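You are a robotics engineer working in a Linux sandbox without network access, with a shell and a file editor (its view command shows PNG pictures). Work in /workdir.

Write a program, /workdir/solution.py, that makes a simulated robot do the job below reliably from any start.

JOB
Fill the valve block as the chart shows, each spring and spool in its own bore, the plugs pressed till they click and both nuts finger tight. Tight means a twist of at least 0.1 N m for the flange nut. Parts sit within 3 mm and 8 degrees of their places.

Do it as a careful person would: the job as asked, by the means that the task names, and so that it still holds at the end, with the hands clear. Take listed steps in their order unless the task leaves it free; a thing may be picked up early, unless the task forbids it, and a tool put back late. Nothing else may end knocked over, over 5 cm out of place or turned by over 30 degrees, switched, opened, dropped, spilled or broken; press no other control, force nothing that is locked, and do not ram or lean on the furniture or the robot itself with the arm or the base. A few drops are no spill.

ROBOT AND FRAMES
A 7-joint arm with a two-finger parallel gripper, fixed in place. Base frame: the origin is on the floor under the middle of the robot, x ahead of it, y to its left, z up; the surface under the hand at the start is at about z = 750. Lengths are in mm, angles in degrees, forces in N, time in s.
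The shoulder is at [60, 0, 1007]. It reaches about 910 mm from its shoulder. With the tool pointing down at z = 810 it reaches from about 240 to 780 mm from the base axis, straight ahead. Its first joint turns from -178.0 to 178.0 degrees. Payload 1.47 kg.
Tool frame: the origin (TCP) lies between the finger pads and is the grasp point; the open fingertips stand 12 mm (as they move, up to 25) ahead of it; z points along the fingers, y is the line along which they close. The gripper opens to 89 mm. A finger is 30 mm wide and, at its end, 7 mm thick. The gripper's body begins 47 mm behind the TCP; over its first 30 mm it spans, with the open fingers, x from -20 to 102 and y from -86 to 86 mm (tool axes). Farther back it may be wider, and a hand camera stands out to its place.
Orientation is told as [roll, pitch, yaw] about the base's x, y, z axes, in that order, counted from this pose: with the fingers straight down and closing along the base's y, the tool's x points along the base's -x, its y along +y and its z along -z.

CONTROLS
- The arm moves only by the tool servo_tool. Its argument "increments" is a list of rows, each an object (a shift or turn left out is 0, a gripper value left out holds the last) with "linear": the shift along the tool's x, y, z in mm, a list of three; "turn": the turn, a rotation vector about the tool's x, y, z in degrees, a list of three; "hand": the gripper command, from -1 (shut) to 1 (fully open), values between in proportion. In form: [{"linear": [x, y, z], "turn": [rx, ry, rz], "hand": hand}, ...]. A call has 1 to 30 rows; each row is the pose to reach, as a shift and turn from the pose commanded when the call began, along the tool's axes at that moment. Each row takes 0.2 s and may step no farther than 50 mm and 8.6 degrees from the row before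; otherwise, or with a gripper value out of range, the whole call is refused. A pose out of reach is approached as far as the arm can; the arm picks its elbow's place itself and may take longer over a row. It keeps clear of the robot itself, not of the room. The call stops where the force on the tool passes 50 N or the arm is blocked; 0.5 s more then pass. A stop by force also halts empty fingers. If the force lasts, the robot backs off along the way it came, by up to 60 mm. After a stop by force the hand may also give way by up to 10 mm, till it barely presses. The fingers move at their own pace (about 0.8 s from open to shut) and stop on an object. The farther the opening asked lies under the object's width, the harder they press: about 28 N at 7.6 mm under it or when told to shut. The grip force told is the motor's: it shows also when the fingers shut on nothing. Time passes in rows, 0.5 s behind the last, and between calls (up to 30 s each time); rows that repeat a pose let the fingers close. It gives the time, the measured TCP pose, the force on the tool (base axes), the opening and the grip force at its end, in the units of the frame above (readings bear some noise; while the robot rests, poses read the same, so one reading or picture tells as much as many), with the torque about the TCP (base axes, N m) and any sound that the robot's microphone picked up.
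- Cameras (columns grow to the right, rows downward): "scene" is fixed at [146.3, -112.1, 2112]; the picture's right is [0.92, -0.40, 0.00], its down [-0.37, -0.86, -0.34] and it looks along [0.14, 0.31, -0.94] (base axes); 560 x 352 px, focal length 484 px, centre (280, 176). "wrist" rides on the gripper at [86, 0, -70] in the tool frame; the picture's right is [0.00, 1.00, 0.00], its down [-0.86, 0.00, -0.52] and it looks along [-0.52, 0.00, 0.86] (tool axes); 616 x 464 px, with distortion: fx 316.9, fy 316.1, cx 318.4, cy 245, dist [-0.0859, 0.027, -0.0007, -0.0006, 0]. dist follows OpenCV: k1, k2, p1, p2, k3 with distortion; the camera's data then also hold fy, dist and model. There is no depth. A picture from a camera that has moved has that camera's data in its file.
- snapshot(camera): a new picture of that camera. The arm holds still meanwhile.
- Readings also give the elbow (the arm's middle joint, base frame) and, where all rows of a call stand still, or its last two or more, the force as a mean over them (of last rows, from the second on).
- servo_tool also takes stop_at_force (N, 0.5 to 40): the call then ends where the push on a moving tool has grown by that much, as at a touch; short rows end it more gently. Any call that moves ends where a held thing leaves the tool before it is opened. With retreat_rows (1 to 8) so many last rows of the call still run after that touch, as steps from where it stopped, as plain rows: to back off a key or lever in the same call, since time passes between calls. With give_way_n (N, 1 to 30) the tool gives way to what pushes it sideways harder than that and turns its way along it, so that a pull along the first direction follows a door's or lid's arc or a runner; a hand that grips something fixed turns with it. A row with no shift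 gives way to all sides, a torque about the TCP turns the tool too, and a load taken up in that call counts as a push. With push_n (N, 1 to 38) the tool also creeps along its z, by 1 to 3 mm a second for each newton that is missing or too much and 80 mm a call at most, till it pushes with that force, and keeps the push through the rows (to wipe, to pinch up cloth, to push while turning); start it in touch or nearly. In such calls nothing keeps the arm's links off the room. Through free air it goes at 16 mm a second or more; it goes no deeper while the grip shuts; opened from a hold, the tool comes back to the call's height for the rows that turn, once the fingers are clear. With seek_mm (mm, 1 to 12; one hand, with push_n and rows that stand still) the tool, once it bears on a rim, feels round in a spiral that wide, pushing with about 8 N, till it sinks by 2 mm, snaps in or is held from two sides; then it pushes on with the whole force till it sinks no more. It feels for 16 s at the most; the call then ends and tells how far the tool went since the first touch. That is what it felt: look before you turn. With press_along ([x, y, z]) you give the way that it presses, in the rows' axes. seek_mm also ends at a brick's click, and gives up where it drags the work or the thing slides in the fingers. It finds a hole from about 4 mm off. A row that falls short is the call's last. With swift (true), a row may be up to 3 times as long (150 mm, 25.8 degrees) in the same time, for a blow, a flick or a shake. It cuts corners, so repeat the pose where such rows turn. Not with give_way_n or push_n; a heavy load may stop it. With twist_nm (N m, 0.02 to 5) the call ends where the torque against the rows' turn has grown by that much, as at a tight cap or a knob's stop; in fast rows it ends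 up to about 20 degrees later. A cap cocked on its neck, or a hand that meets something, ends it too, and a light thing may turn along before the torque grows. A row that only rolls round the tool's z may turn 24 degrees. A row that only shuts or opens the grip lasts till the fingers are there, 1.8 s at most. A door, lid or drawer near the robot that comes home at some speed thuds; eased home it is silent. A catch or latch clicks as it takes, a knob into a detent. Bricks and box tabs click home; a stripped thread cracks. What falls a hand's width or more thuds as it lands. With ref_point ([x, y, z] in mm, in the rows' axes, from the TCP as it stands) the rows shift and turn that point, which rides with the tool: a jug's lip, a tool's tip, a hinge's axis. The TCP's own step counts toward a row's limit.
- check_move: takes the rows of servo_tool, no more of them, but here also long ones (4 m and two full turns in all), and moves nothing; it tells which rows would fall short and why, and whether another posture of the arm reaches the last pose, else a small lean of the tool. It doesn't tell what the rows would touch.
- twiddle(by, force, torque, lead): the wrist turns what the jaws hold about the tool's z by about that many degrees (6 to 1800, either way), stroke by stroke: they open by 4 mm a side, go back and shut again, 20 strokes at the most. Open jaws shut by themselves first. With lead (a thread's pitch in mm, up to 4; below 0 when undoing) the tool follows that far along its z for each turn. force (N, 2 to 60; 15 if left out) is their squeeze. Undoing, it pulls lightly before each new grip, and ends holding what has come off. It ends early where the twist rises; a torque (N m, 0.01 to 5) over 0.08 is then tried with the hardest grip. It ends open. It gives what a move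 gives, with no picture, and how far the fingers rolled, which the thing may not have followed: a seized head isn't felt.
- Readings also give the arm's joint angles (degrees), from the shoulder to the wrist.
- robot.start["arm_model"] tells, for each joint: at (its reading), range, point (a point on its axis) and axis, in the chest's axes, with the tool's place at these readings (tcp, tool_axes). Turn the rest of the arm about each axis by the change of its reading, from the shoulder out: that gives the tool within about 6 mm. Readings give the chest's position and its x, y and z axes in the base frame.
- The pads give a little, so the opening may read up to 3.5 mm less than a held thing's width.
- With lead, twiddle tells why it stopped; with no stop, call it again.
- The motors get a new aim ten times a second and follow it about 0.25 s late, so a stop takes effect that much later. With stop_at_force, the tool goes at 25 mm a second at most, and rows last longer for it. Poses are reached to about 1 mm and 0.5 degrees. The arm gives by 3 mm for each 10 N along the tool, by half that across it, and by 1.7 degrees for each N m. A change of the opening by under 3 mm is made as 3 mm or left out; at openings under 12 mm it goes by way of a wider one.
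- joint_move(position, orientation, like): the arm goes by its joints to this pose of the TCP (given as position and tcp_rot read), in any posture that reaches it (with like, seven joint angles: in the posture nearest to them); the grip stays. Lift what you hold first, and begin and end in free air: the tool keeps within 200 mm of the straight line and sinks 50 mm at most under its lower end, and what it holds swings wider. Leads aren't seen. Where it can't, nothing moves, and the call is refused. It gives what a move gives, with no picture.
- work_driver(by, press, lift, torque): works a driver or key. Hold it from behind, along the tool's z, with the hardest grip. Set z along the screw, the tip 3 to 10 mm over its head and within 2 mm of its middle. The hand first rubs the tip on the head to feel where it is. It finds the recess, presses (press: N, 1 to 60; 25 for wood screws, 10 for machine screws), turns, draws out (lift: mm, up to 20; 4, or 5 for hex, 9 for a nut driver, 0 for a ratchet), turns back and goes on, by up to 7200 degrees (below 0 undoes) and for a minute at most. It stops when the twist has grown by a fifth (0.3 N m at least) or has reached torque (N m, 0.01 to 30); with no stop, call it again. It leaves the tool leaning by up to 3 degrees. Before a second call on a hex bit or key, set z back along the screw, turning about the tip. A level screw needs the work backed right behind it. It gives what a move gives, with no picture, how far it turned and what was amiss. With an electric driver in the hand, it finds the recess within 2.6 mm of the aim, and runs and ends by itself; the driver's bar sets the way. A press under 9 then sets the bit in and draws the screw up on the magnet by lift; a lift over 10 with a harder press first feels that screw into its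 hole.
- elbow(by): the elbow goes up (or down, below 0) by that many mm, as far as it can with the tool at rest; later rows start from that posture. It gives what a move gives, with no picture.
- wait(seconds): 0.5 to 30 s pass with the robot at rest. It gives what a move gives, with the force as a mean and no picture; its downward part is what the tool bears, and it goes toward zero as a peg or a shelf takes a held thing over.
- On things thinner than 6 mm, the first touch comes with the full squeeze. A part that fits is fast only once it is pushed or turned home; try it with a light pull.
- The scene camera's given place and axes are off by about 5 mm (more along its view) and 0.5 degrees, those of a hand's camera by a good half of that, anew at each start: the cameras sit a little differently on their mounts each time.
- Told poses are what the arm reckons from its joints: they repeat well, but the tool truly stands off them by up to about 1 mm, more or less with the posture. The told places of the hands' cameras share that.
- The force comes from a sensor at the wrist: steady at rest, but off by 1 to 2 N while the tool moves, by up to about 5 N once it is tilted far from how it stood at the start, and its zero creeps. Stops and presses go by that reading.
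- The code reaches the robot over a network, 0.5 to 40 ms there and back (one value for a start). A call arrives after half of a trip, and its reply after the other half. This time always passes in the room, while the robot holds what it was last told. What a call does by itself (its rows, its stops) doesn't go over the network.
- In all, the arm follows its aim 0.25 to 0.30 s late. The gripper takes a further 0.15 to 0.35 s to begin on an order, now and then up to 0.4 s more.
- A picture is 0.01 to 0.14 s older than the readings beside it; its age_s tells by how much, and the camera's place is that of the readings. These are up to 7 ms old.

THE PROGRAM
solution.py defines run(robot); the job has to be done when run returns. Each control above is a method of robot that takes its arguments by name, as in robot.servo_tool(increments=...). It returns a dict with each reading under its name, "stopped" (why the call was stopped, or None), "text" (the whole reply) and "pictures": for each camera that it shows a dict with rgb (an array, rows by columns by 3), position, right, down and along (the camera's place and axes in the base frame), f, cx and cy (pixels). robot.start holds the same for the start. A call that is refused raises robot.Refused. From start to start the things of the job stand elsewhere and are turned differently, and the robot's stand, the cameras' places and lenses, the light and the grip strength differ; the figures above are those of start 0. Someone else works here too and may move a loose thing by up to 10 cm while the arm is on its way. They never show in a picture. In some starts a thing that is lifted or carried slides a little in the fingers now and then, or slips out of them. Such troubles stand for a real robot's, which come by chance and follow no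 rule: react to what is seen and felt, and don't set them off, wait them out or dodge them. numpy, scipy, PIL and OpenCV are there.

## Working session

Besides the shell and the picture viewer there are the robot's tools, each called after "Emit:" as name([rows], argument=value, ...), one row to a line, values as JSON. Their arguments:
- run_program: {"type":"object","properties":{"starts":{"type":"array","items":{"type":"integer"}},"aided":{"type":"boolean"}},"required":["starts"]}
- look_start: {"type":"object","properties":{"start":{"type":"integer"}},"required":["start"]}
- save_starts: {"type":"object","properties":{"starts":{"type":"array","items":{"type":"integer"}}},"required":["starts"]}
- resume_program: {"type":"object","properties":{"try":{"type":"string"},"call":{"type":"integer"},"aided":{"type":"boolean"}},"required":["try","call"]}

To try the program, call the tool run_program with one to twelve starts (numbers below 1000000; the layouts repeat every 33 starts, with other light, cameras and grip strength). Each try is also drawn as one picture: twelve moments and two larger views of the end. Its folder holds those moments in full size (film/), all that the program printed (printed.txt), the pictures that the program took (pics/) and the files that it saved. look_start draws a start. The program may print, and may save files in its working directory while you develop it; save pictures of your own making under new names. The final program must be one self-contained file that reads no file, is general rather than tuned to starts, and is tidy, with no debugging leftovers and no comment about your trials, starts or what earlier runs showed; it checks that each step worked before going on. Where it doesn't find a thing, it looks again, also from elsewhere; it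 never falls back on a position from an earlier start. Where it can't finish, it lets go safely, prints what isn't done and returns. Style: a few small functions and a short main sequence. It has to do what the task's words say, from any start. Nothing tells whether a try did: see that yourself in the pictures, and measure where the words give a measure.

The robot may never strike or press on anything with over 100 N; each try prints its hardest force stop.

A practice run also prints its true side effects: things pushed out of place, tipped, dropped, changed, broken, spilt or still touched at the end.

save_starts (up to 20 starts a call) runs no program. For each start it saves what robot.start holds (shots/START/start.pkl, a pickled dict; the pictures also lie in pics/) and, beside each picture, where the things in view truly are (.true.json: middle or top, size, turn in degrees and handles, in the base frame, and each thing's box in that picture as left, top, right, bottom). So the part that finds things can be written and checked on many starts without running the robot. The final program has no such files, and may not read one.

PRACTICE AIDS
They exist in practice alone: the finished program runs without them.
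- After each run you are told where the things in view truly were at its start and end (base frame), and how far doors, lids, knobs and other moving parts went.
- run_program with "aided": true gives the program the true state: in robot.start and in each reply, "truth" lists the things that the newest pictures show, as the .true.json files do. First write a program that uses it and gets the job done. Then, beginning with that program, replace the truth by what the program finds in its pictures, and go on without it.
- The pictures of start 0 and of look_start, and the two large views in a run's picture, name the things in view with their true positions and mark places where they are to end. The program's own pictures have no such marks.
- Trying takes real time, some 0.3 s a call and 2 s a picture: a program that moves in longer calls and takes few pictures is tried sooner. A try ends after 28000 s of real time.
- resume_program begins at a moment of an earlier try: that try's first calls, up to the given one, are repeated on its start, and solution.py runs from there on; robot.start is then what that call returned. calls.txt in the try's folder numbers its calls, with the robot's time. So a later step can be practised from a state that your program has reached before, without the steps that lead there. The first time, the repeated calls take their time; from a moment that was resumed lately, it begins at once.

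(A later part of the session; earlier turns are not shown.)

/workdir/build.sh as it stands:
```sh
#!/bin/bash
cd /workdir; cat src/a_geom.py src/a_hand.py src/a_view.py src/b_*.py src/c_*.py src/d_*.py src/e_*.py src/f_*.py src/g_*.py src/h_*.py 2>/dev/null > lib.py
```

Emit:
run_program(starts=[35,212,213,214,215,216,217,218,219,220,221,222])

```text
start 35: the program ran to its end; ended at 1788 s after 1264 calls; force stops 0; side effects: none; picture: runs/049_start35/film.png
truly, at the start (base frame, mm): purple spring middle [487.0, 14.0, 761.0], turned 51.0 degrees; gold spool middle [652.0, 102.0, 771.0], turned 60.0 degrees; blue spring middle [391.0, 38.0, 763.0], turned 90.0 degrees; silver spool middle [685.0, -8.0, 769.0], turned 132.0 degrees; yellow spring middle [608.0, -145.0, 766.0], turned -61.0 degrees; green spring middle [700.0, 256.0, 762.0], turned -147.0 degrees; black spool middle [405.0, -116.0, 770.0], turned 4.0 degrees; retaining bar middle [535.0, -265.0, 764.0], turned -90.0 degrees; bore plug middle [453.0, -383.0, 760.0], turned -29.0 degrees; bore plug middle [599.0, -299.0, 760.0], turned -29.0 degrees; bore plug middle [546.0, -34.0, 760.0], turned -55.0 degrees; bore plug middle [467.0, -325.0, 760.0], turned -45.0 degrees; flange nut middle [456.0, -45.0, 755.0], turned 71.0 degrees; flange nut middle [740.0, -251.0, 755.0], turned 129.0 degrees; pinion pin middle [470.0, -494.0, 772.0], turned -90.0 degrees
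truly, at the end (base frame, mm): gold spool middle [610.0, 14.0, 803.0], turned 133.0 degrees; silver spool middle [610.0, -22.0, 804.0], turned 173.0 degrees; red spool middle [610.0, -58.0, 801.0], turned 75.0 degrees; green spring middle [610.0, -94.0, 776.0], turned 114.0 degrees; black spool middle [405.0, -116.0, 770.0], turned 4.0 degrees; retaining bar middle [535.0, -265.0, 764.0], turned -90.0 degrees; bore plug middle [453.0, -383.0, 760.0], turned -29.0 degrees; bore plug middle [599.0, -299.0, 760.0], turned -29.0 degrees; bore plug middle [546.0, -34.0, 760.0], turned -55.0 degrees; bore plug middle [467.0, -325.0, 760.0], turned -45.0 degrees; flange nut middle [456.0, -45.0, 755.0], turned 71.0 degrees; flange nut middle [740.0, -251.0, 755.0], turned 129.0 degrees; valve chart middle [847.0, 49.0, 908.0], turned -85.0 degrees
truly, parts that move: blue mailer right inner wall turns from 90 (shut) to 0 (open) degrees: 0 at the start, 0 to 0 on the way, 0 at the end; blue mailer right wall top turns from 90 (shut) to 0 (open) degrees: 0 at the start, 0 to 0 on the way, 0 at the end
Mishap: the green spring was not found.
Mishap: the green spring was not found.
Mishap: the green spring was not found.
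Mishap: the green spring was not found.
Mishap: the green spring was not found.
Mishap: the green spring was not found.
Mishap: the green spring was not found.
Mishap: the green spring was not found.
Stopped: the green spring could not be fitted. Not done: green spring in bore 4, black spool in bore 4, plug in bore 1, plug in bore 2, plug in bore 3, plug in bore 4, bar on the studs, nut 1, nut 2.

start 212: the program ran to its end; ended at 1725 s after 811 calls; force stops 0; side effects: none; picture: runs/049_start212/film.png
truly, at the start (base frame, mm): purple spring middle [413.0, 464.0, 765.0], turned 86.0 degrees; gold spool middle [366.0, 712.0, 771.0], turned -79.0 degrees; blue spring middle [236.0, 482.0, 763.0], turned -175.0 degrees; silver spool middle [246.0, 651.0, 769.0], turned 9.0 degrees; yellow spring middle [440.0, 579.0, 760.0], turned -53.0 degrees; red spool middle [549.0, 535.0, 772.0], turned -24.0 degrees; green spring middle [490.0, 332.0, 762.0], turned 88.0 degrees; black spool middle [314.0, 483.0, 768.0], turned -156.0 degrees; retaining bar middle [672.0, 226.0, 764.0], turned -45.0 degrees; bore plug middle [797.0, 94.0, 760.0], turned -95.0 degrees; bore plug middle [711.0, 112.0, 760.0], turned -117.0 degrees; bore plug middle [555.0, 217.0, 760.0], turned 175.0 degrees; bore plug middle [415.0, 357.0, 760.0], turned 173.0 degrees; flange nut middle [596.0, 129.0, 755.0], turned 91.0 degrees; flange nut middle [522.0, 363.0, 755.0], turned -3.0 degrees; seal kit middle [191.0, 700.0, 759.0], turned 41.0 degrees
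truly, at the end (base frame, mm): retaining bar middle [566.0, 438.0, 849.0], turned -45.0 degrees; flange nut middle [622.0, 382.0, 857.0], turned 90.0 degrees; flange nut middle [509.0, 495.0, 857.0], turned 111.0 degrees; valve chart middle [719.0, 603.0, 908.0], turned -37.0 degrees
truly, parts that move: blue mailer right inner wall turns from 90 (shut) to 0 (open) degrees: 0 at the start, 0 to 0 on the way, 0 at the end; blue mailer right outer wall turns from 90 (shut) to 0 (open) degrees: -0 at the start, -0 to -0 on the way, -0 at the end; blue mailer right wall top turns from 90 (shut) to 0 (open) degrees: 0 at the start, 0 to 0 on the way, 0 at the end; blue mailer right back ear turns from 90 (shut) to 0 (open) degrees: 0 at the start, 0 to 0 on the way, 0 at the end
The valve block is filled, its plugs have clicked and both nuts are tight.

start 213: the program ran to its end; ended at 1582 s after 724 calls; force stops 0; side effects: none; picture: runs/049_start213/film.png
truly, at the start (base frame, mm): purple spring middle [368.0, 339.0, 761.0], turned 176.0 degrees; gold spool middle [492.0, 410.0, 771.0], turned -148.0 degrees; blue spring middle [407.0, 277.0, 763.0], turned -96.0 degrees; silver spool middle [444.0, 177.0, 769.0], turned -147.0 degrees; yellow spring middle [494.0, 479.0, 760.0], turned -169.0 degrees; red spool middle [410.0, 431.0, 772.0], turned 11.0 degrees; green spring middle [466.0, 249.0, 762.0], turned 52.0 degrees; black spool middle [599.0, 556.0, 770.0], turned 31.0 degrees; retaining bar middle [435.0, 35.0, 764.0], turned -90.0 degrees; bore plug middle [564.0, 389.0, 760.0], turned 91.0 degrees; bore plug middle [302.0, 110.0, 760.0], turned 156.0 degrees; bore plug middle [516.0, -102.0, 760.0], turned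 105.0 degrees; bore plug middle [365.0, 47.0, 760.0], turned 167.0 degrees; flange nut middle [561.0, 95.0, 755.0], turned 20.0 degrees; flange nut middle [569.0, 217.0, 755.0], turned -34.0 degrees
truly, at the end (base frame, mm): retaining bar middle [510.0, 260.0, 849.0], turned -90.0 degrees; flange nut middle [510.0, 340.0, 857.0], turned 16.0 degrees; flange nut middle [510.0, 180.0, 857.0], turned 139.0 degrees; valve chart middle [746.0, 272.0, 908.0], turned -79.0 degrees
truly, parts that move: blue mailer right inner wall turns from 90 (shut) to 0 (open) degrees: 0 at the start, 0 to 0 on the way, 0 at the end
The valve block is filled, its plugs have clicked and both nuts are tight.

start 214: the program ran to its end; ended at 1470 s after 655 calls; force stops 0; side effects: none; picture: runs/049_start214/film.png
truly, at the start (base frame, mm): purple spring middle [322.0, 626.0, 761.0], turned -47.0 degrees; gold spool middle [192.0, 461.0, 771.0], turned 162.0 degrees; blue spring middle [426.0, 398.0, 763.0], turned -176.0 degrees; silver spool middle [394.0, 546.0, 759.0], turned -133.0 degrees; red spool middle [457.0, 558.0, 772.0], turned 5.0 degrees; green spring middle [371.0, 258.0, 762.0], turned -56.0 degrees; black spool middle [545.0, 488.0, 770.0], turned 137.0 degrees; retaining bar middle [601.0, 226.0, 764.0], turned -45.0 degrees; bore plug middle [304.0, 377.0, 760.0], turned 19.0 degrees; bore plug middle [719.0, 245.0, 760.0], turned 3.0 degrees; bore plug middle [664.0, 396.0, 760.0], turned -28.0 degrees; bore plug middle [402.0, 327.0, 760.0], turned 7.0 degrees; flange nut middle [581.0, 318.0, 755.0], turned -120.0 degrees; flange nut middle [350.0, 305.0, 755.0], turned 128.0 degrees; pinion pin middle [717.0,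 18.0, 772.0], turned -45.0 degrees
truly, at the end (base frame, mm): retaining bar middle [496.0, 438.0, 849.0], turned 135.0 degrees; flange nut middle [439.0, 496.0, 857.0], turned 134.0 degrees; flange nut middle [350.0, 305.0, 755.0], turned 128.0 degrees; valve chart middle [639.0, 607.0, 908.0], turned -46.0 degrees
truly, parts that move: blue mailer right inner wall turns from 90 (shut) to 0 (open) degrees: 0 at the start, 0 to 0 on the way, 0 at the end
Stopped: the nut does not run down tight. Not done: nut 1, nut 2.

start 215: the program ran to its end; ended at 1585 s after 736 calls; force stops 0; side effects: none; picture: runs/049_start215/film.png
truly, at the start (base frame, mm): purple spring middle [421.0, 212.0, 761.0], turned 134.0 degrees; gold spool middle [521.0, 290.0, 771.0], turned 62.0 degrees; blue spring middle [410.0, 423.0, 763.0], turned -45.0 degrees; silver spool middle [263.0, 358.0, 769.0], turned -87.0 degrees; yellow spring middle [464.0, 297.0, 760.0], turned 2.0 degrees; red spool middle [435.0, 648.0, 772.0], turned -43.0 degrees; green spring middle [479.0, 586.0, 762.0], turned -75.0 degrees; black spool middle [187.0, 464.0, 770.0], turned -82.0 degrees; retaining bar middle [636.0, 191.0, 764.0], turned -45.0 degrees; bore plug middle [831.0, 188.0, 760.0], turned 63.0 degrees; bore plug middle [604.0, 102.0, 760.0], turned 88.0 degrees; bore plug middle [775.0, 135.0, 760.0], turned 45.0 degrees; bore plug middle [438.0, 375.0, 760.0], turned -17.0 degrees; flange nut middle [480.0, 336.0, 755.0], turned -112.0 degrees; flange nut middle [684.0, 352.0, 755.0], turned 81.0 degrees
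truly, at the end (base frame, mm): retaining bar middle [531.0, 403.0, 849.0], turned -45.0 degrees; flange nut middle [587.0, 346.0, 857.0], turned -3.0 degrees; flange nut middle [474.0, 460.0, 857.0], turned -173.0 degrees; valve chart middle [760.0, 508.0, 908.0], turned -52.0 degrees
truly, parts that move: blue mailer right inner wall turns from 90 (shut) to 0 (open) degrees: 0 at the start, 0 to 0 on the way, 0 at the end; blue mailer right wall top turns from 90 (shut) to 0 (open) degrees: 0 at the start, 0 to 0 on the way, 0 at the end; blue mailer right back ear turns from 90 (shut) to 0 (open) degrees: 0 at the start, 0 to 0 on the way, 0 at the end; blue mailer right front ear turns from 90 (shut) to 0 (open) degrees: -0 at the start, -0 to -0 on the way, -0 at the end; blue mailer right lid wing turns from 90 (shut) to 0 (open) degrees: 0 at the start, 0 to 0 on the way, 0 at the end; blue mailer right outer wall turns from 90 (shut) to 0 (open) degrees: -0 at the start, -0 to -0 on the way, -0 at the end
The valve block is filled, its plugs have clicked and both nuts are tight.

start 216: the program ran to its end; ended at 1644 s after 752 calls; force stops 0; side effects: none; picture: runs/049_start216/film.png
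truly, at the start (base frame, mm): purple spring middle [330.0, 536.0, 757.0], turned -108.0 degrees; gold spool middle [615.0, 445.0, 771.0], turned 122.0 degrees; blue spring middle [583.0, 313.0, 763.0], turned 135.0 degrees; silver spool middle [277.0, 443.0, 769.0], turned 76.0 degrees; yellow spring middle [330.0, 500.0, 760.0], turned -13.0 degrees; red spool middle [304.0, 394.0, 772.0], turned 12.0 degrees; green spring middle [441.0, 574.0, 762.0], turned -34.0 degrees; black spool middle [602.0, 209.0, 770.0], turned 176.0 degrees; retaining bar middle [742.0, 156.0, 764.0], turned -45.0 degrees; bore plug middle [660.0, 80.0, 760.0], turned -10.0 degrees; bore plug middle [573.0, 253.0, 760.0], turned 173.0 degrees; bore plug middle [858.0, 213.0, 760.0], turned -179.0 degrees; bore plug middle [637.0, 131.0, 760.0], turned -89.0 degrees; flange nut middle [566.0, 360.0, 755.0], turned -87.0 degrees; flange nut middle [740.0, 235.0, 755.0], turned -148.0 degrees; seal kit middle [262.0, 629.0, 759.0], turned 41.0 degrees
truly, at the end (base frame, mm): retaining bar middle [636.0, 367.0, 849.0], turned -45.0 degrees; flange nut middle [693.0, 311.0, 857.0], turned -131.0 degrees; flange nut middle [580.0, 424.0, 857.0], turned -131.0 degrees; valve chart middle [789.0, 524.0, 908.0], turned -62.0 degrees
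truly, parts that move: blue mailer right front ear turns from 90 (shut) to 0 (open) degrees: -0 at the start, -0 to -0 on the way, -0 at the end; blue mailer front wall turns from 90 (shut) to 0 (open) degrees: 0 at the start, 0 to 0 on the way, 0 at the end; blue mailer right inner wall turns from 90 (shut) to 0 (open) degrees: 0 at the start, 0 to 0 on the way, 0 at the end; blue mailer right wall top turns from 90 (shut) to 0 (open) degrees: 0 at the start, 0 to 0 on the way, 0 at the end
The valve block is filled, its plugs have clicked and both nuts are tight.

start 217: the program ran to its end; ended at 1707 s after 827 calls; force stops 0; side effects: none; picture: runs/049_start217/film.png
truly, at the start (base frame, mm): purple spring middle [395.0, 308.0, 761.0], turned 131.0 degrees; gold spool middle [172.0, 484.0, 771.0], turned 36.0 degrees; blue spring middle [361.0, 295.0, 763.0], turned 127.0 degrees; silver spool middle [431.0, 607.0, 769.0], turned -170.0 degrees; yellow spring middle [436.0, 318.0, 760.0], turned 71.0 degrees; red spool middle [475.0, 353.0, 772.0], turned 75.0 degrees; green spring middle [269.0, 384.0, 762.0], turned -142.0 degrees; black spool middle [286.0, 481.0, 770.0], turned 40.0 degrees; retaining bar middle [636.0, 191.0, 764.0], turned -45.0 degrees; bore plug middle [523.0, 178.0, 760.0], turned -103.0 degrees; bore plug middle [733.0, 168.0, 760.0], turned 42.0 degrees; bore plug middle [448.0, 251.0, 760.0], turned 139.0 degrees; bore plug middle [502.0, 312.0, 760.0], turned 113.0 degrees; flange nut middle [648.0, 414.0, 755.0], turned -144.0 degrees; flange nut middle [428.0, 405.0, 755.0], turned 148.0 degrees
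truly, at the end (base frame, mm): retaining bar middle [530.0, 403.0, 849.0], turned -45.0 degrees; bore plug middle [543.0, 390.0, 836.0], turned -149.0 degrees; bore plug middle [492.0, 441.0, 836.0], turned 162.0 degrees; bore plug middle [518.0, 416.0, 836.0], turned 78.0 degrees; bore plug middle [569.0, 365.0, 836.0], turned 21.0 degrees; flange nut middle [587.0, 346.0, 857.0], turned -28.0 degrees; flange nut middle [474.0, 460.0, 857.0], turned -30.0 degrees; valve chart middle [669.0, 601.0, 908.0], turned -49.0 degrees
Mishap: the fingers missed the bore plug.
The valve block is filled, its plugs have clicked and both nuts are tight.

start 218: the program ran to its end; ended at 1609 s after 765 calls; force stops 0; side effects: none; picture: runs/049_start218/film.png
truly, at the start (base frame, mm): purple spring middle [630.0, 0.0, 761.0], turned 142.0 degrees; gold spool middle [415.0, 261.0, 771.0], turned -96.0 degrees; blue spring middle [415.0, 226.0, 763.0], turned 19.0 degrees; silver spool middle [689.0, 105.0, 769.0], turned -30.0 degrees; yellow spring middle [423.0, 397.0, 760.0], turned 34.0 degrees; red spool middle [471.0, 250.0, 772.0], turned 49.0 degrees; green spring middle [379.0, 284.0, 762.0], turned 69.0 degrees; black spool middle [492.0, 206.0, 770.0], turned -89.0 degrees; retaining bar middle [535.0, -65.0, 764.0], turned -90.0 degrees; bore plug middle [686.0, 267.0, 760.0], turned -86.0 degrees; bore plug middle [412.0, 164.0, 760.0], turned 175.0 degrees; bore plug middle [425.0, 36.0, 760.0], turned -171.0 degrees; bore plug middle [708.0, -153.0, 760.0], turned -97.0 degrees; flange nut middle [607.0, -41.0, 755.0], turned -41.0 degrees; flange nut middle [559.0, 196.0, 755.0], turned -4.0 degrees
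truly, at the end (base frame, mm): retaining bar middle [610.0, 160.0, 849.0], turned 90.0 degrees; flange nut middle [610.0, 240.0, 857.0], turned 163.0 degrees; flange nut middle [610.0, 80.0, 857.0], turned 138.0 degrees; valve chart middle [830.0, 173.0, 908.0], turned -89.0 degrees
The valve block is filled, its plugs have clicked and both nuts are tight.

start 219: the program ran to its end; ended at 1764 s after 837 calls; force stops 0; side effects: none; picture: runs/049_start219/film.png
truly, at the start (base frame, mm): purple spring middle [193.0, 584.0, 761.0], turned 114.0 degrees; gold spool middle [184.0, 674.0, 771.0], turned 78.0 degrees; blue spring middle [192.0, 305.0, 763.0], turned -165.0 degrees; silver spool middle [177.0, 462.0, 769.0], turned 82.0 degrees; yellow spring middle [128.0, 403.0, 760.0], turned -112.0 degrees; red spool middle [289.0, 566.0, 772.0], turned 62.0 degrees; green spring middle [136.0, 656.0, 762.0], turned 102.0 degrees; black spool middle [507.0, 316.0, 758.0], turned 50.0 degrees; retaining bar middle [495.0, 191.0, 764.0], turned -45.0 degrees; bore plug middle [497.0, 18.0, 760.0], turned 162.0 degrees; bore plug middle [279.0, 284.0, 760.0], turned 131.0 degrees; bore plug middle [283.0, 413.0, 760.0], turned -82.0 degrees; bore plug middle [545.0, 356.0, 760.0], turned 73.0 degrees; flange nut middle [384.0, 296.0, 755.0], turned 14.0 degrees; seal kit middle [14.0, 665.0, 759.0], turned 41.0 degrees; blue mailer right inner wall middle [-57.0, 725.0, 751.0], turned to 0.0 degrees (shut 90.0, open 0.0)
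truly, at the end (base frame, mm): retaining bar middle [388.0, 403.0, 849.0], turned 135.0 degrees; flange nut middle [445.0, 346.0, 857.0], turned -110.0 degrees; flange nut middle [332.0, 460.0, 857.0], turned 151.0 degrees; valve chart middle [504.0, 594.0, 908.0], turned -45.0 degrees
truly, parts that move: blue mailer right inner wall turns from 90 (shut) to 0 (open) degrees: 0 at the start, 0 to 0 on the way, 0 at the end; blue mailer right lid wing turns from 90 (shut) to 0 (open) degrees: 0 at the start, 0 to 0 on the way, 0 at the end; blue mailer right wall top turns from 90 (shut) to 0 (open) degrees: 0 at the start, 0 to 0 on the way, 0 at the end; blue mailer right front ear turns from 90 (shut) to 0 (open) degrees: -0 at the start, -0 to -0 on the way, -0 at the end; blue mailer right back ear turns from 90 (shut) to 0 (open) degrees: 0 at the start, 0 to 0 on the way, 0 at the end; blue mailer right outer wall turns from 90 (shut) to 0 (open) degrees: -0 at the start, -0 to -0 on the way, -0 at the end; blue mailer lid turns from 90 (shut) to 0 (open) degrees: -0 at the start, -0 to -0 on the way, -0 at the end
Mishap: the purple spring is no longer where it was.
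The valve block is filled, its plugs have clicked and both nuts are tight.

start 220: the program ran to its end; ended at 1621 s after 737 calls; force stops 0; side effects: none; picture: runs/049_start220/film.png
truly, at the start (base frame, mm): purple spring middle [131.0, 544.0, 757.0], turned -166.0 degrees; gold spool middle [93.0, 464.0, 771.0], turned 174.0 degrees; blue spring middle [370.0, 166.0, 763.0], turned -34.0 degrees; silver spool middle [556.0, 417.0, 769.0], turned -77.0 degrees; red spool middle [283.0, 642.0, 772.0], turned -136.0 degrees; green spring middle [400.0, 552.0, 762.0], turned 56.0 degrees; black spool middle [274.0, 705.0, 770.0], turned -15.0 degrees; retaining bar middle [566.0, 191.0, 764.0], turned -45.0 degrees; bore plug middle [409.0, 204.0, 760.0], turned 51.0 degrees; bore plug middle [405.0, 306.0, 760.0], turned -78.0 degrees; bore plug middle [419.0, 361.0, 760.0], turned -60.0 degrees; bore plug middle [592.0, 277.0, 760.0], turned 129.0 degrees; flange nut middle [353.0, 376.0, 755.0], turned 6.0 degrees; flange nut middle [503.0, 64.0, 755.0], turned 95.0 degrees; pinion pin middle [682.0, -17.0, 772.0], turned -45.0 degrees; pinion pin middle [713.0, -48.0, 772.0], turned -45.0 degrees
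truly, at the end (base frame, mm): retaining bar middle [459.0, 403.0, 849.0], turned 135.0 degrees; flange nut middle [403.0, 460.0, 857.0], turned -57.0 degrees; flange nut middle [516.0, 346.0, 857.0], turned 91.0 degrees; valve chart middle [672.0, 536.0, 908.0], turned -50.0 degrees
truly, parts that move: blue mailer right inner wall turns from 90 (shut) to 0 (open) degrees: 0 at the start, 0 to 0 on the way, 0 at the end
The valve block is filled, its plugs have clicked and both nuts are tight.

start 221: the program ran to its end; ended at 1710 s after 789 calls; force stops 0; side effects: none; picture: runs/049_start221/film.png
truly, at the start (base frame, mm): purple spring middle [405.0, 592.0, 761.0], turned 147.0 degrees; gold spool middle [536.0, 438.0, 771.0], turned -147.0 degrees; blue spring middle [599.0, 537.0, 763.0], turned 59.0 degrees; silver spool middle [422.0, 461.0, 769.0], turned 62.0 degrees; yellow spring middle [492.0, 441.0, 760.0], turned -28.0 degrees; red spool middle [670.0, 595.0, 772.0], turned 79.0 degrees; green spring middle [388.0, 344.0, 762.0], turned -73.0 degrees; black spool middle [546.0, 701.0, 758.0], turned -180.0 degrees; retaining bar middle [535.0, 135.0, 764.0], turned -90.0 degrees; bore plug middle [541.0, 392.0, 760.0], turned 156.0 degrees; bore plug middle [626.0, 129.0, 760.0], turned -26.0 degrees; bore plug middle [427.0, 142.0, 760.0], turned 6.0 degrees; bore plug middle [718.0, 33.0, 760.0], turned -62.0 degrees; flange nut middle [480.0, 4.0, 755.0], turned -171.0 degrees; flange nut middle [535.0, 297.0, 755.0], turned -48.0 degrees
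truly, at the end (base frame, mm): retaining bar middle [610.0, 361.0, 849.0], turned -90.0 degrees; flange nut middle [610.0, 440.0, 857.0], turned -151.0 degrees; flange nut middle [610.0, 280.0, 857.0], turned 152.0 degrees; valve chart middle [817.0, 336.0, 908.0], turned -94.0 degrees
truly, parts that move: blue mailer right inner wall turns from 90 (shut) to 0 (open) degrees: 0 at the start, 0 to 0 on the way, 0 at the end; blue mailer right wall top turns from 90 (shut) to 0 (open) degrees: 0 at the start, 0 to 0 on the way, 0 at the end; blue mailer right front ear turns from 90 (shut) to 0 (open) degrees: -0 at the start, -0 to -0 on the way, -0 at the end; blue mailer right outer wall turns from 90 (shut) to 0 (open) degrees: -0 at the start, -0 to -0 on the way, -0 at the end; blue mailer right back ear turns from 90 (shut) to 0 (open) degrees: 0 at the start, 0 to 0 on the way, 0 at the end; blue mailer right lid wing turns from 90 (shut) to 0 (open) degrees: 0 at the start, 0 to 0 on the way, 0 at the end
The valve block is filled, its plugs have clicked and both nuts are tight.

start 222: the program ran to its end; ended at 1543 s after 726 calls; force stops 0; side effects: none; picture: runs/049_start222/film.png
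truly, at the start (base frame, mm): purple spring middle [136.0, 483.0, 761.0], turned -18.0 degrees; gold spool middle [388.0, 443.0, 771.0], turned -161.0 degrees; blue spring middle [255.0, 339.0, 763.0], turned 144.0 degrees; silver spool middle [408.0, 275.0, 769.0], turned -145.0 degrees; yellow spring middle [653.0, 207.0, 760.0], turned 44.0 degrees; red spool middle [333.0, 529.0, 772.0], turned 82.0 degrees; green spring middle [372.0, 203.0, 762.0], turned 167.0 degrees; black spool middle [466.0, 304.0, 770.0], turned -82.0 degrees; retaining bar middle [636.0, 120.0, 764.0], turned -45.0 degrees; bore plug middle [519.0, 437.0, 760.0], turned -111.0 degrees; bore plug middle [608.0, 30.0, 760.0], turned 10.0 degrees; bore plug middle [745.0, 161.0, 760.0], turned -46.0 degrees; bore plug middle [685.0, -45.0, 760.0], turned 152.0 degrees; flange nut middle [662.0, 252.0, 755.0], turned 106.0 degrees; flange nut middle [422.0, 207.0, 755.0], turned 43.0 degrees; seal kit middle [156.0, 594.0, 759.0], turned 41.0 degrees
truly, at the end (base frame, mm): retaining bar middle [530.0, 332.0, 849.0], turned -45.0 degrees; flange nut middle [587.0, 276.0, 857.0], turned 126.0 degrees; flange nut middle [474.0, 389.0, 857.0], turned 31.0 degrees; valve chart middle [713.0, 479.0, 908.0], turned -56.0 degrees
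truly, parts that move: blue mailer right inner wall turns from 90 (shut) to 0 (open) degrees: 0 at the start, 0 to 0 on the way, 0 at the end
The valve block is filled, its plugs have clicked and both nuts are tight.
```

```bash
cd /workdir && md5sum solution.py lib.py final_v5.py && wc -l solution.py && ls && cat src/h_job.py
```

```text
85cdad2d4303690671e87e718e0e3b46  solution.py
85cdad2d4303690671e87e718e0e3b46  lib.py
85cdad2d4303690671e87e718e0e3b46  final_v5.py
1633 solution.py
base.py
blk.py
bores.png
bores.py
build.sh
cam.py
chaos.py
chaos2.py
chaos3.py
chk.py
dev.py
devrun.py
e1.py
e10.py
e11.py
e12.py
e2.py
e3.py
e4.py
e5.py
e6.py
e7.py
e8.py
e9.py
ends.png
ends.py
ev.sh
evl.sh
exp1.py
exp2.py
exp3.py
exp4.py
exp5.py
exp6.py
exp7.py
final_v1.py
final_v2.py
final_v3.py
final_v4.py
final_v5.py
insp.py
lg.sh
lib.py
m.png
m2.png
mc2.py
mc2_1.txt
mc2_2.txt
mc3.py
mc3_1.txt
mc3_2.txt
miss.py
mk.sh
mont.py
pics
plugs.png
plugs.py
probe.py
runs
shots
sol016.py
solution.py
src
src_015
src_018
src_020
src_v3
src_v4
st.py
start0
sub.py
t1.py
t10.py
t11.py
t12.py
t13.py
t14.py
t15.py
t16.py
t17.py
t18.py
t19.py
t2.py
t20.py
t21.py
t22.py
t23.py
t24.py
t25.py
t26.py
t27.py
t28.py
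t29.py
t3.py
t30.py
t31.py
t32.py
t33.py
t34.py
t35.py
t36.py
t4.py
t5.py
t50.py
t50a.txt
t50b.txt
t51.py
t52.py
t52a.txt
t52b.txt
t53.py
t53a.txt
t53b.txt
t54.py
t55.py
t56.py
t57.py
t58.py
t59.py
t6.py
t60.py
t6r.py
t7.py
t8.py
t9.py
tr.py
viz


# ---------------------------------------------------------------- fitting the parts, and checking them

BORE_DEPTH, SPOOL_DEPTH, PLUG_DEPTH = 70.0, 10.0, 8.0
PITCH, FINGER_TIGHT = 1.25, 0.2
LEAST_LIGHT = {"yellow": 0.4, "white": 0.4, "red": 0.18, "black": 0.085}
LEAST_PURITY = {"purple": 0.22, "blue": 0.28, "yellow": 0.45, "green": 0.22}


def place(cell, kind, x, height):
    """A part upright on the block's middle line, its lower end this far over the block's top."""
    return Part(kind, Pose(cell.block.out([x, 0.0, height + kind.length / 2]), cell.block.axes))


def seat(cell, kind, x):
    """A part where it belongs in the finished block."""
    heights = {PLUG: -PLUG_DEPTH, BAR: PILLAR_HEIGHT, NUT: PILLAR_HEIGHT + BAR.length}
    return place(cell, kind, x, heights.get(kind, -BORE_DEPTH if kind in SPRINGS else -SPOOL_DEPTH - kind.length))


def drop_in(cell, kind, x):
    """Leads a spring or spool into its bore as far as the fingers can follow, and lets it go."""
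    heights = (12.0 - kind.length, -24.0) if kind in SPOOLS else (9.0 - kind.length, -8.0, -4.0, *range(0, 11, 2))
    pose = bring(cell, [place(cell, kind, x, height) for height in heights])
    room = cell.relief().widened(1).headroom(pose.out(hand_points(cell.gap)))
    if cell.lower(pose.shifted(UP * (1.5 - room))) > 2.5:
        cell.arm.press(5, seek_mm=2.5)
    let_go(cell)


def feel_bore(cell, x, height):
    """How far what is in a bore stands over a height, once it has been eased in if it was caught at the mouth."""
    for _ in range(2):
        if (over := cell.feel(x, height)) < 3.0:
            return over
        cell.arm.press(6, seek_mm=3)
    return cell.feel(x, height)


def bore_colour(cell, view, x, radii):
    """The hue, purity and brightness of a ring inside a bore, against the block's face."""
    mouth, rgb = cell.block.out([x, 0.0, 0.0]), view.rgb.astype(np.float32)
    inside = view.sample(rgb, mouth - SPOOL_DEPTH * UP + np.linspace(*radii, 8)[:, None, None] * RING)
    face = view.sample(rgb, mouth + 13.0 * RING[None])
    hue, purity, light = colorsys.rgb_to_hsv(*(inside.mean((0, 1)) / np.median(face, (0, 1))))
    return 360.0 * hue, purity, light


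def check_bore(cell, kind, x):
    """Whether nothing stands out of the bore, and the part shows in it: a spool by its top, a spring by its sheen."""
    if feel_bore(cell, x, 0.0) > 3.0:
        return False
    axes = tool_axes(cell.back)
    view = cell.look_over(Pose(cell.block.out([x, 0.0, 50.0]) - axes[:, 0] * CAMERA_AT[0], axes))
    if kind in SPOOLS:
        return bore_colour(cell, view, x, (0.5, 3.0))[2] > LEAST_LIGHT[kind.colour]
    hue, purity, _ = bore_colour(cell, view, x, (kind.width / 2 - 2.6, kind.width / 2 - 0.6))
    return purity > LEAST_PURITY[kind.colour] and abs(wrap(hue - HUES[kind.colour][0])) < 40.0


def set_plug(cell, kind, x):
    cell.arm.clicks = 0
    if cell.lower(bring(cell, [seat(cell, kind, x)])) > 2.5:
        cell.arm.press(10, seek_mm=3)
    let_go(cell)


def press_plug(cell, kind, x):
    """Presses the plug till it clicks, if there is one in the bore."""
    for force in (34, 38, 38):
        if not -2.5 < feel_bore(cell, x, kind.length - PLUG_DEPTH) < 3.0:
            return False
        cell.arm.press(force)
        cell.rise(30.0)
        if cell.arm.clicks > 0:
            return True
    raise Trouble("the plug does not click home")


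def lay_bar(cell, kind, x):
    """Lowers the bar over both studs, trying a little to each side while it meets their tops."""
    pose = bring(cell, [place(cell, kind, x, STUD_HEIGHT - 4.0)])
    for shift in np.vstack([0.0 * UP, 1.5 * RING[::4], 3.0 * RING[2::3]]):
        if cell.lower(pose.shifted(shift)) < 2.0:
            cell.lower(pose.shifted(shift + UP * (PILLAR_HEIGHT - STUD_HEIGHT + 3.0)), 6.0)
            return let_go(cell)
        cell.plumb(pose.shifted(shift + 8.0 * UP), 2.0)
        cell.check_hold()
    raise Trouble("the bar does not go over the studs")


def seen_height(cell, kind, x):
    """How far over its seat two close pictures show a part; endless if they don't show it there."""
    part = seat(cell, kind, x)
    views = close_views(cell, part)
    seen = refine(best_shift(part, views, cell.fixed, np.outer(np.arange(10.0), UP)), views, cell.fixed)
    off = seen.pose.at - part.pose.at
    return off[2] if seen.score > (SURE if kind is BAR else LIKELY) and np.linalg.norm(off[:2]) < 3.5 else np.inf


def check_bar(cell, kind, x):
    return seen_height(cell, kind, x) < 2.5


def twiddle(cell, by):
    """Turns the nut between the fingers; tells whether it became tight."""
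    reading = cell.arm.note(cell.arm.call("twiddle", by=by, lead=PITCH * np.sign(by), torque=FINGER_TIGHT))
    return "torque asked for" in (reading["stopped"] or "")


def start_nut(cell, kind, x):
    """Sets a nut on its stud and gives it its first turns."""
    if not 1.5 < cell.lower(bring(cell, [place(cell, kind, x, STUD_HEIGHT)]).shifted(-4.0 * UP)) < 8.0:
        raise Trouble("the nut did not meet its stud")
    twiddle(cell, 1080)
    let_go(cell)


def straddle_nut(cell, x, height):
    """Brings the open fingers down round a nut that stands so far over its seat."""
    tips = PILLAR_HEIGHT + BAR.length + height + 4.0
    pose = Pose(cell.block.out([x, 0.0, tips + tip_ahead(NUT.width)]), tool_axes(cell.back))
    cell.hover(pose, 15.0)
    cell.lower(pose)


def snug_nut(cell, x):
    """Gives a seated nut a few last slow strokes, bearing down on its flange for a firmer hold."""
    for _ in range(3):
        straddle_nut(cell, x, 0.0)
        cell.arm.grip(0.0)
        for _ in range(10):
            cell.arm.press(30, roll=6.0)
        let_go(cell)


def tighten_nut(cell, kind, x):
    """Runs the nut down till it is tight on the bar, if there is one on the stud."""
    tight = False
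    for _ in range(4):
        height = seen_height(cell, kind, x)
        if height == np.inf:
            return False
        if tight and height < 2.5:
            snug_nut(cell, x)
            return True
        straddle_nut(cell, x, height)
        if tight:
            twiddle(cell, -360)
        for _ in range(int(height / PITCH / 2) + 2):
            if tight := twiddle(cell, 720):
                break
        let_go(cell)
    raise Trouble("the nut does not run down tight")


# ---------------------------------------------------------------- the job

def steps():
    """Each step's wording, the part's kind and its place along the block, how it is put in and how finished."""
    bores = list(enumerate(zip(BORE_X, SPRINGS, SPOOLS), 1))
    return ([(f"{kind.name} in bore {n}", kind, x, drop_in, check_bore) for n, (x, *kinds) in bores for kind in kinds]
            + [(f"plug in bore {n}", PLUG, x, set_plug, press_plug) for n, (x, *_) in bores]
            + [("bar on the studs", BAR, 0.0, lay_bar, check_bar)]
            + [(f"nut {n}", NUT, x, start_nut, tighten_nut) for n, x in enumerate(STUD_X, 1)])


@contextlib.contextmanager
def mishaps(cell):
    """Tells of a trouble that is worth another try, and frees the hand after it."""
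    try:
        yield
    except Trouble as trouble:
        print(f"Mishap: {trouble}.")
        free_hand(cell)


def hemmed_in(cell, nut):
    """Whether the hand could no longer get at a nut once the block is built up."""
    relief = cell.relief(without=nut).plus([s for _, kind, x, _, _ in steps() for s in seat(cell, kind, x).solids])
    return not first_move(nut, spare_places(NUT, relief, 0), relief.widened(2))


def set_out_nuts(cell):
    for _ in range(4):
        nut = next((part for part in cell.loose if part.kind is NUT and hemmed_in(cell, part)), None)
        if not nut:
            return
        with mishaps(cell):
            if seen := look_closely(cell, nut):
                move_aside(cell, seen)
            else:
                cell.survey()


def install(cell, kind, x, put_in, finish):
    """Puts a part in, over again till it is found in its seat."""
    for _ in range(9):
        with mishaps(cell):
            put_in(cell, kind, x)
        if finish(cell, kind, x):
            cell.wanted.remove(kind)
            cell.fixed = cell.fixed.plus(seat(cell, kind, x).solids)
            return
    raise Trouble(f"the {kind.name} could not be fitted")


def run(robot):
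    todo, cell = steps(), None
    try:
        cell = Cell(Arm(robot))
        cell.survey()
        cell.calibrate()
        set_out_nuts(cell)
        while todo:
            install(cell, *todo[0][1:])
            todo.pop(0)
        print("The valve block is filled, its plugs have clicked and both nuts are tight.")
    except Exception as trouble:
        print(f"Stopped: {trouble}. Not done: " + ", ".join(step[0] for step in todo) + ".")
    if cell:
        with contextlib.suppress(Trouble):
            free_hand(cell)
            cell.hover(camera_pose(cell.block.at, 340.0, cell.back), gap=OPEN)
```

```bash
cd /workdir && ls runs | tail -20 && ls runs/049_start214 runs/049_start214/pics | head -80 && cat runs/049_start214/printed.txt && tail -60 runs/049_start214/calls.txt | cut -c1-260
```

```text
041_start208
041_start209
041_start210
041_start211
042_start200
042_start26
042_start35
042_start92
049_start212
049_start213
049_start214
049_start215
049_start216
049_start217
049_start218
049_start219
049_start220
049_start221
049_start222
049_start35
runs/049_start214:
calls.txt
film
film.png
pics
printed.txt
solution.py

runs/049_start214/pics:
000_scene.json
000_scene.png
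000_wrist.json
000_wrist.png
005_wrist.json
005_wrist.png
009_wrist.json
009_wrist.png
012_wrist.json
012_wrist.png
017_wrist.json
017_wrist.png
023_wrist.json
023_wrist.png
027_wrist.json
027_wrist.png
032_wrist.json
032_wrist.png
036_wrist.json
036_wrist.png
041_wrist.json
041_wrist.png
046_wrist.json
046_wrist.png
052_wrist.json
052_wrist.png
056_wrist.json
056_wrist.png
061_wrist.json
061_wrist.png
067_wrist.json
067_wrist.png
072_wrist.json
072_wrist.png
077_wrist.json
077_wrist.png
091_wrist.json
091_wrist.png
096_wrist.json
096_wrist.png
101_wrist.json
101_wrist.png
127_wrist.json
127_wrist.png
132_wrist.json
132_wrist.png
137_wrist.json
137_wrist.png
141_wrist.json
141_wrist.png
166_wrist.json
166_wrist.png
171_wrist.json
171_wrist.png
176_wrist.json
176_wrist.png
180_wrist.json
180_wrist.png
203_wrist.json
203_wrist.png
208_wrist.json
208_wrist.png
212_wrist.json
212_wrist.png
218_wrist.json
218_wrist.png
239_wrist.json
239_wrist.png
243_wrist.json
243_wrist.png
249_wrist.json
Stopped: the nut does not run down tight. Not done: nut 1, nut 2.
596 1006.3 s servo_tool
597 1007.4 s servo_tool
598 1009.6 s servo_tool
599 1059.1 s twiddle
600 1108.8 s twiddle
601 1110.1 s servo_tool
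602 1111.9 s servo_tool
603 1112.1 s check_move
604 1115.9 s servo_tool
605 1116.9 s wait
606 1116.9 s snapshot
607 1117.0 s check_move
608 1121.0 s servo_tool
609 1122.0 s wait
610 1122.0 s snapshot
611 1122.2 s check_move
612 1123.4 s servo_tool
613 1124.3 s servo_tool
614 1126.5 s servo_tool
615 1176.0 s twiddle
616 1225.0 s twiddle
617 1226.4 s servo_tool
618 1228.1 s servo_tool
619 1228.3 s check_move
620 1232.1 s servo_tool
621 1233.1 s wait
622 1233.1 s snapshot
623 1233.2 s check_move
624 1237.1 s servo_tool
625 1238.2 s wait
626 1238.2 s snapshot
627 1238.4 s check_move
628 1239.6 s servo_tool
629 1240.7 s servo_tool
630 1242.9 s servo_tool
631 1292.2 s twiddle
632 1341.7 s twiddle
633 1343.1 s servo_tool
634 1344.8 s servo_tool
635 1345.1 s check_move
636 1348.9 s servo_tool
637 1349.9 s wait
638 1349.9 s snapshot
639 1350.1 s check_move
640 1354.1 s servo_tool
641 1355.1 s wait
642 1355.1 s snapshot
643 1355.4 s check_move
644 1356.6 s servo_tool
645 1357.7 s servo_tool
646 1359.9 s servo_tool
647 1408.8 s twiddle
648 1459.0 s twiddle
649 1460.4 s servo_tool
650 1462.2 s servo_tool
651 1463.5 s servo_tool
652 1465.3 s servo_tool
653 1467.7 s servo_tool
654 1467.8 s check_move
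655 1469.7 s servo_tool
```

```bash
cd /workdir && sed -n 555,600p runs/049_start214/calls.txt; for s in 212 213 215 216; do echo == $s; grep -B1 twiddle runs/049_start$s/calls.txt | awk '{ if ($4=="twiddle") printf "%s(%.0f) ", $1, $2-p; p=$2 }'; echo; done; cat mk.sh; cat tr.py
```

```text
555 923.6 s check_move
556 927.6 s servo_tool
557 928.6 s wait
558 928.6 s snapshot
559 930.7 s servo_tool
560 930.8 s check_move
561 935.3 s servo_tool
562 937.1 s servo_tool
563 938.1 s wait
564 938.1 s snapshot
565 938.2 s check_move
566 942.2 s servo_tool
567 943.2 s wait
568 943.2 s snapshot
569 944.1 s check_move
570 947.7 s servo_tool
571 948.7 s wait
572 948.7 s snapshot
573 951.0 s servo_tool
574 953.1 s servo_tool
575 955.1 s servo_tool
576 956.6 s servo_tool
577 956.7 s check_move
578 961.3 s servo_tool
579 965.9 s servo_tool
580 967.2 s servo_tool
581 968.4 s servo_tool
582 970.1 s servo_tool
583 989.6 s twiddle
584 991.6 s servo_tool
585 993.4 s servo_tool
586 994.4 s elbow
587 994.4 s check_move
588 998.8 s servo_tool
589 999.8 s wait
590 999.8 s snapshot
591 999.9 s check_move
592 1003.9 s servo_tool
593 1004.9 s wait
594 1004.9 s snapshot
595 1005.1 s check_move
596 1006.3 s servo_tool
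597 1007.4 s servo_tool
598 1009.6 s servo_tool
599 1059.1 s twiddle
600 1108.8 s twiddle
== 212
627(62) 642(49) 643(36) 728(61) 744(41) 745(44) 
== 213
538(62) 553(50) 554(36) 642(62) 657(49) 658(36) 
== 215
554(61) 569(50) 570(35) 654(62) 669(40) 670(44) 
== 216
564(61) 580(50) 581(36) 668(62) 685(41) 686(43) 
#!/bin/bash
cd /workdir; ./build.sh
(cat lib.py; echo 'TRACE_ARGS="drop_in set_plug lay_bar start_nut set_down take move_aside free_hand"; TRACE_RES="look_closely first_move nudged_ check_bore press_plug check_bar tighten_nut seen_height feel_bore find_on_block held_part"'; cat devrun.py $1) > solution.py
python -m pyflakes lib.py 2>/dev/null; python -c "import ast;ast.parse(open('/workdir/solution.py').read())"
import json,pickle,numpy as np
def truth(i):
    T={}
    for c in ('scene','wrist'):
        for t in json.load(open(f'/workdir/shots/{i}/pics/000_{c}.true.json'))['things']:
            T[(t['name'],tuple(t['centre']))]=t
    return list(T.values())
```

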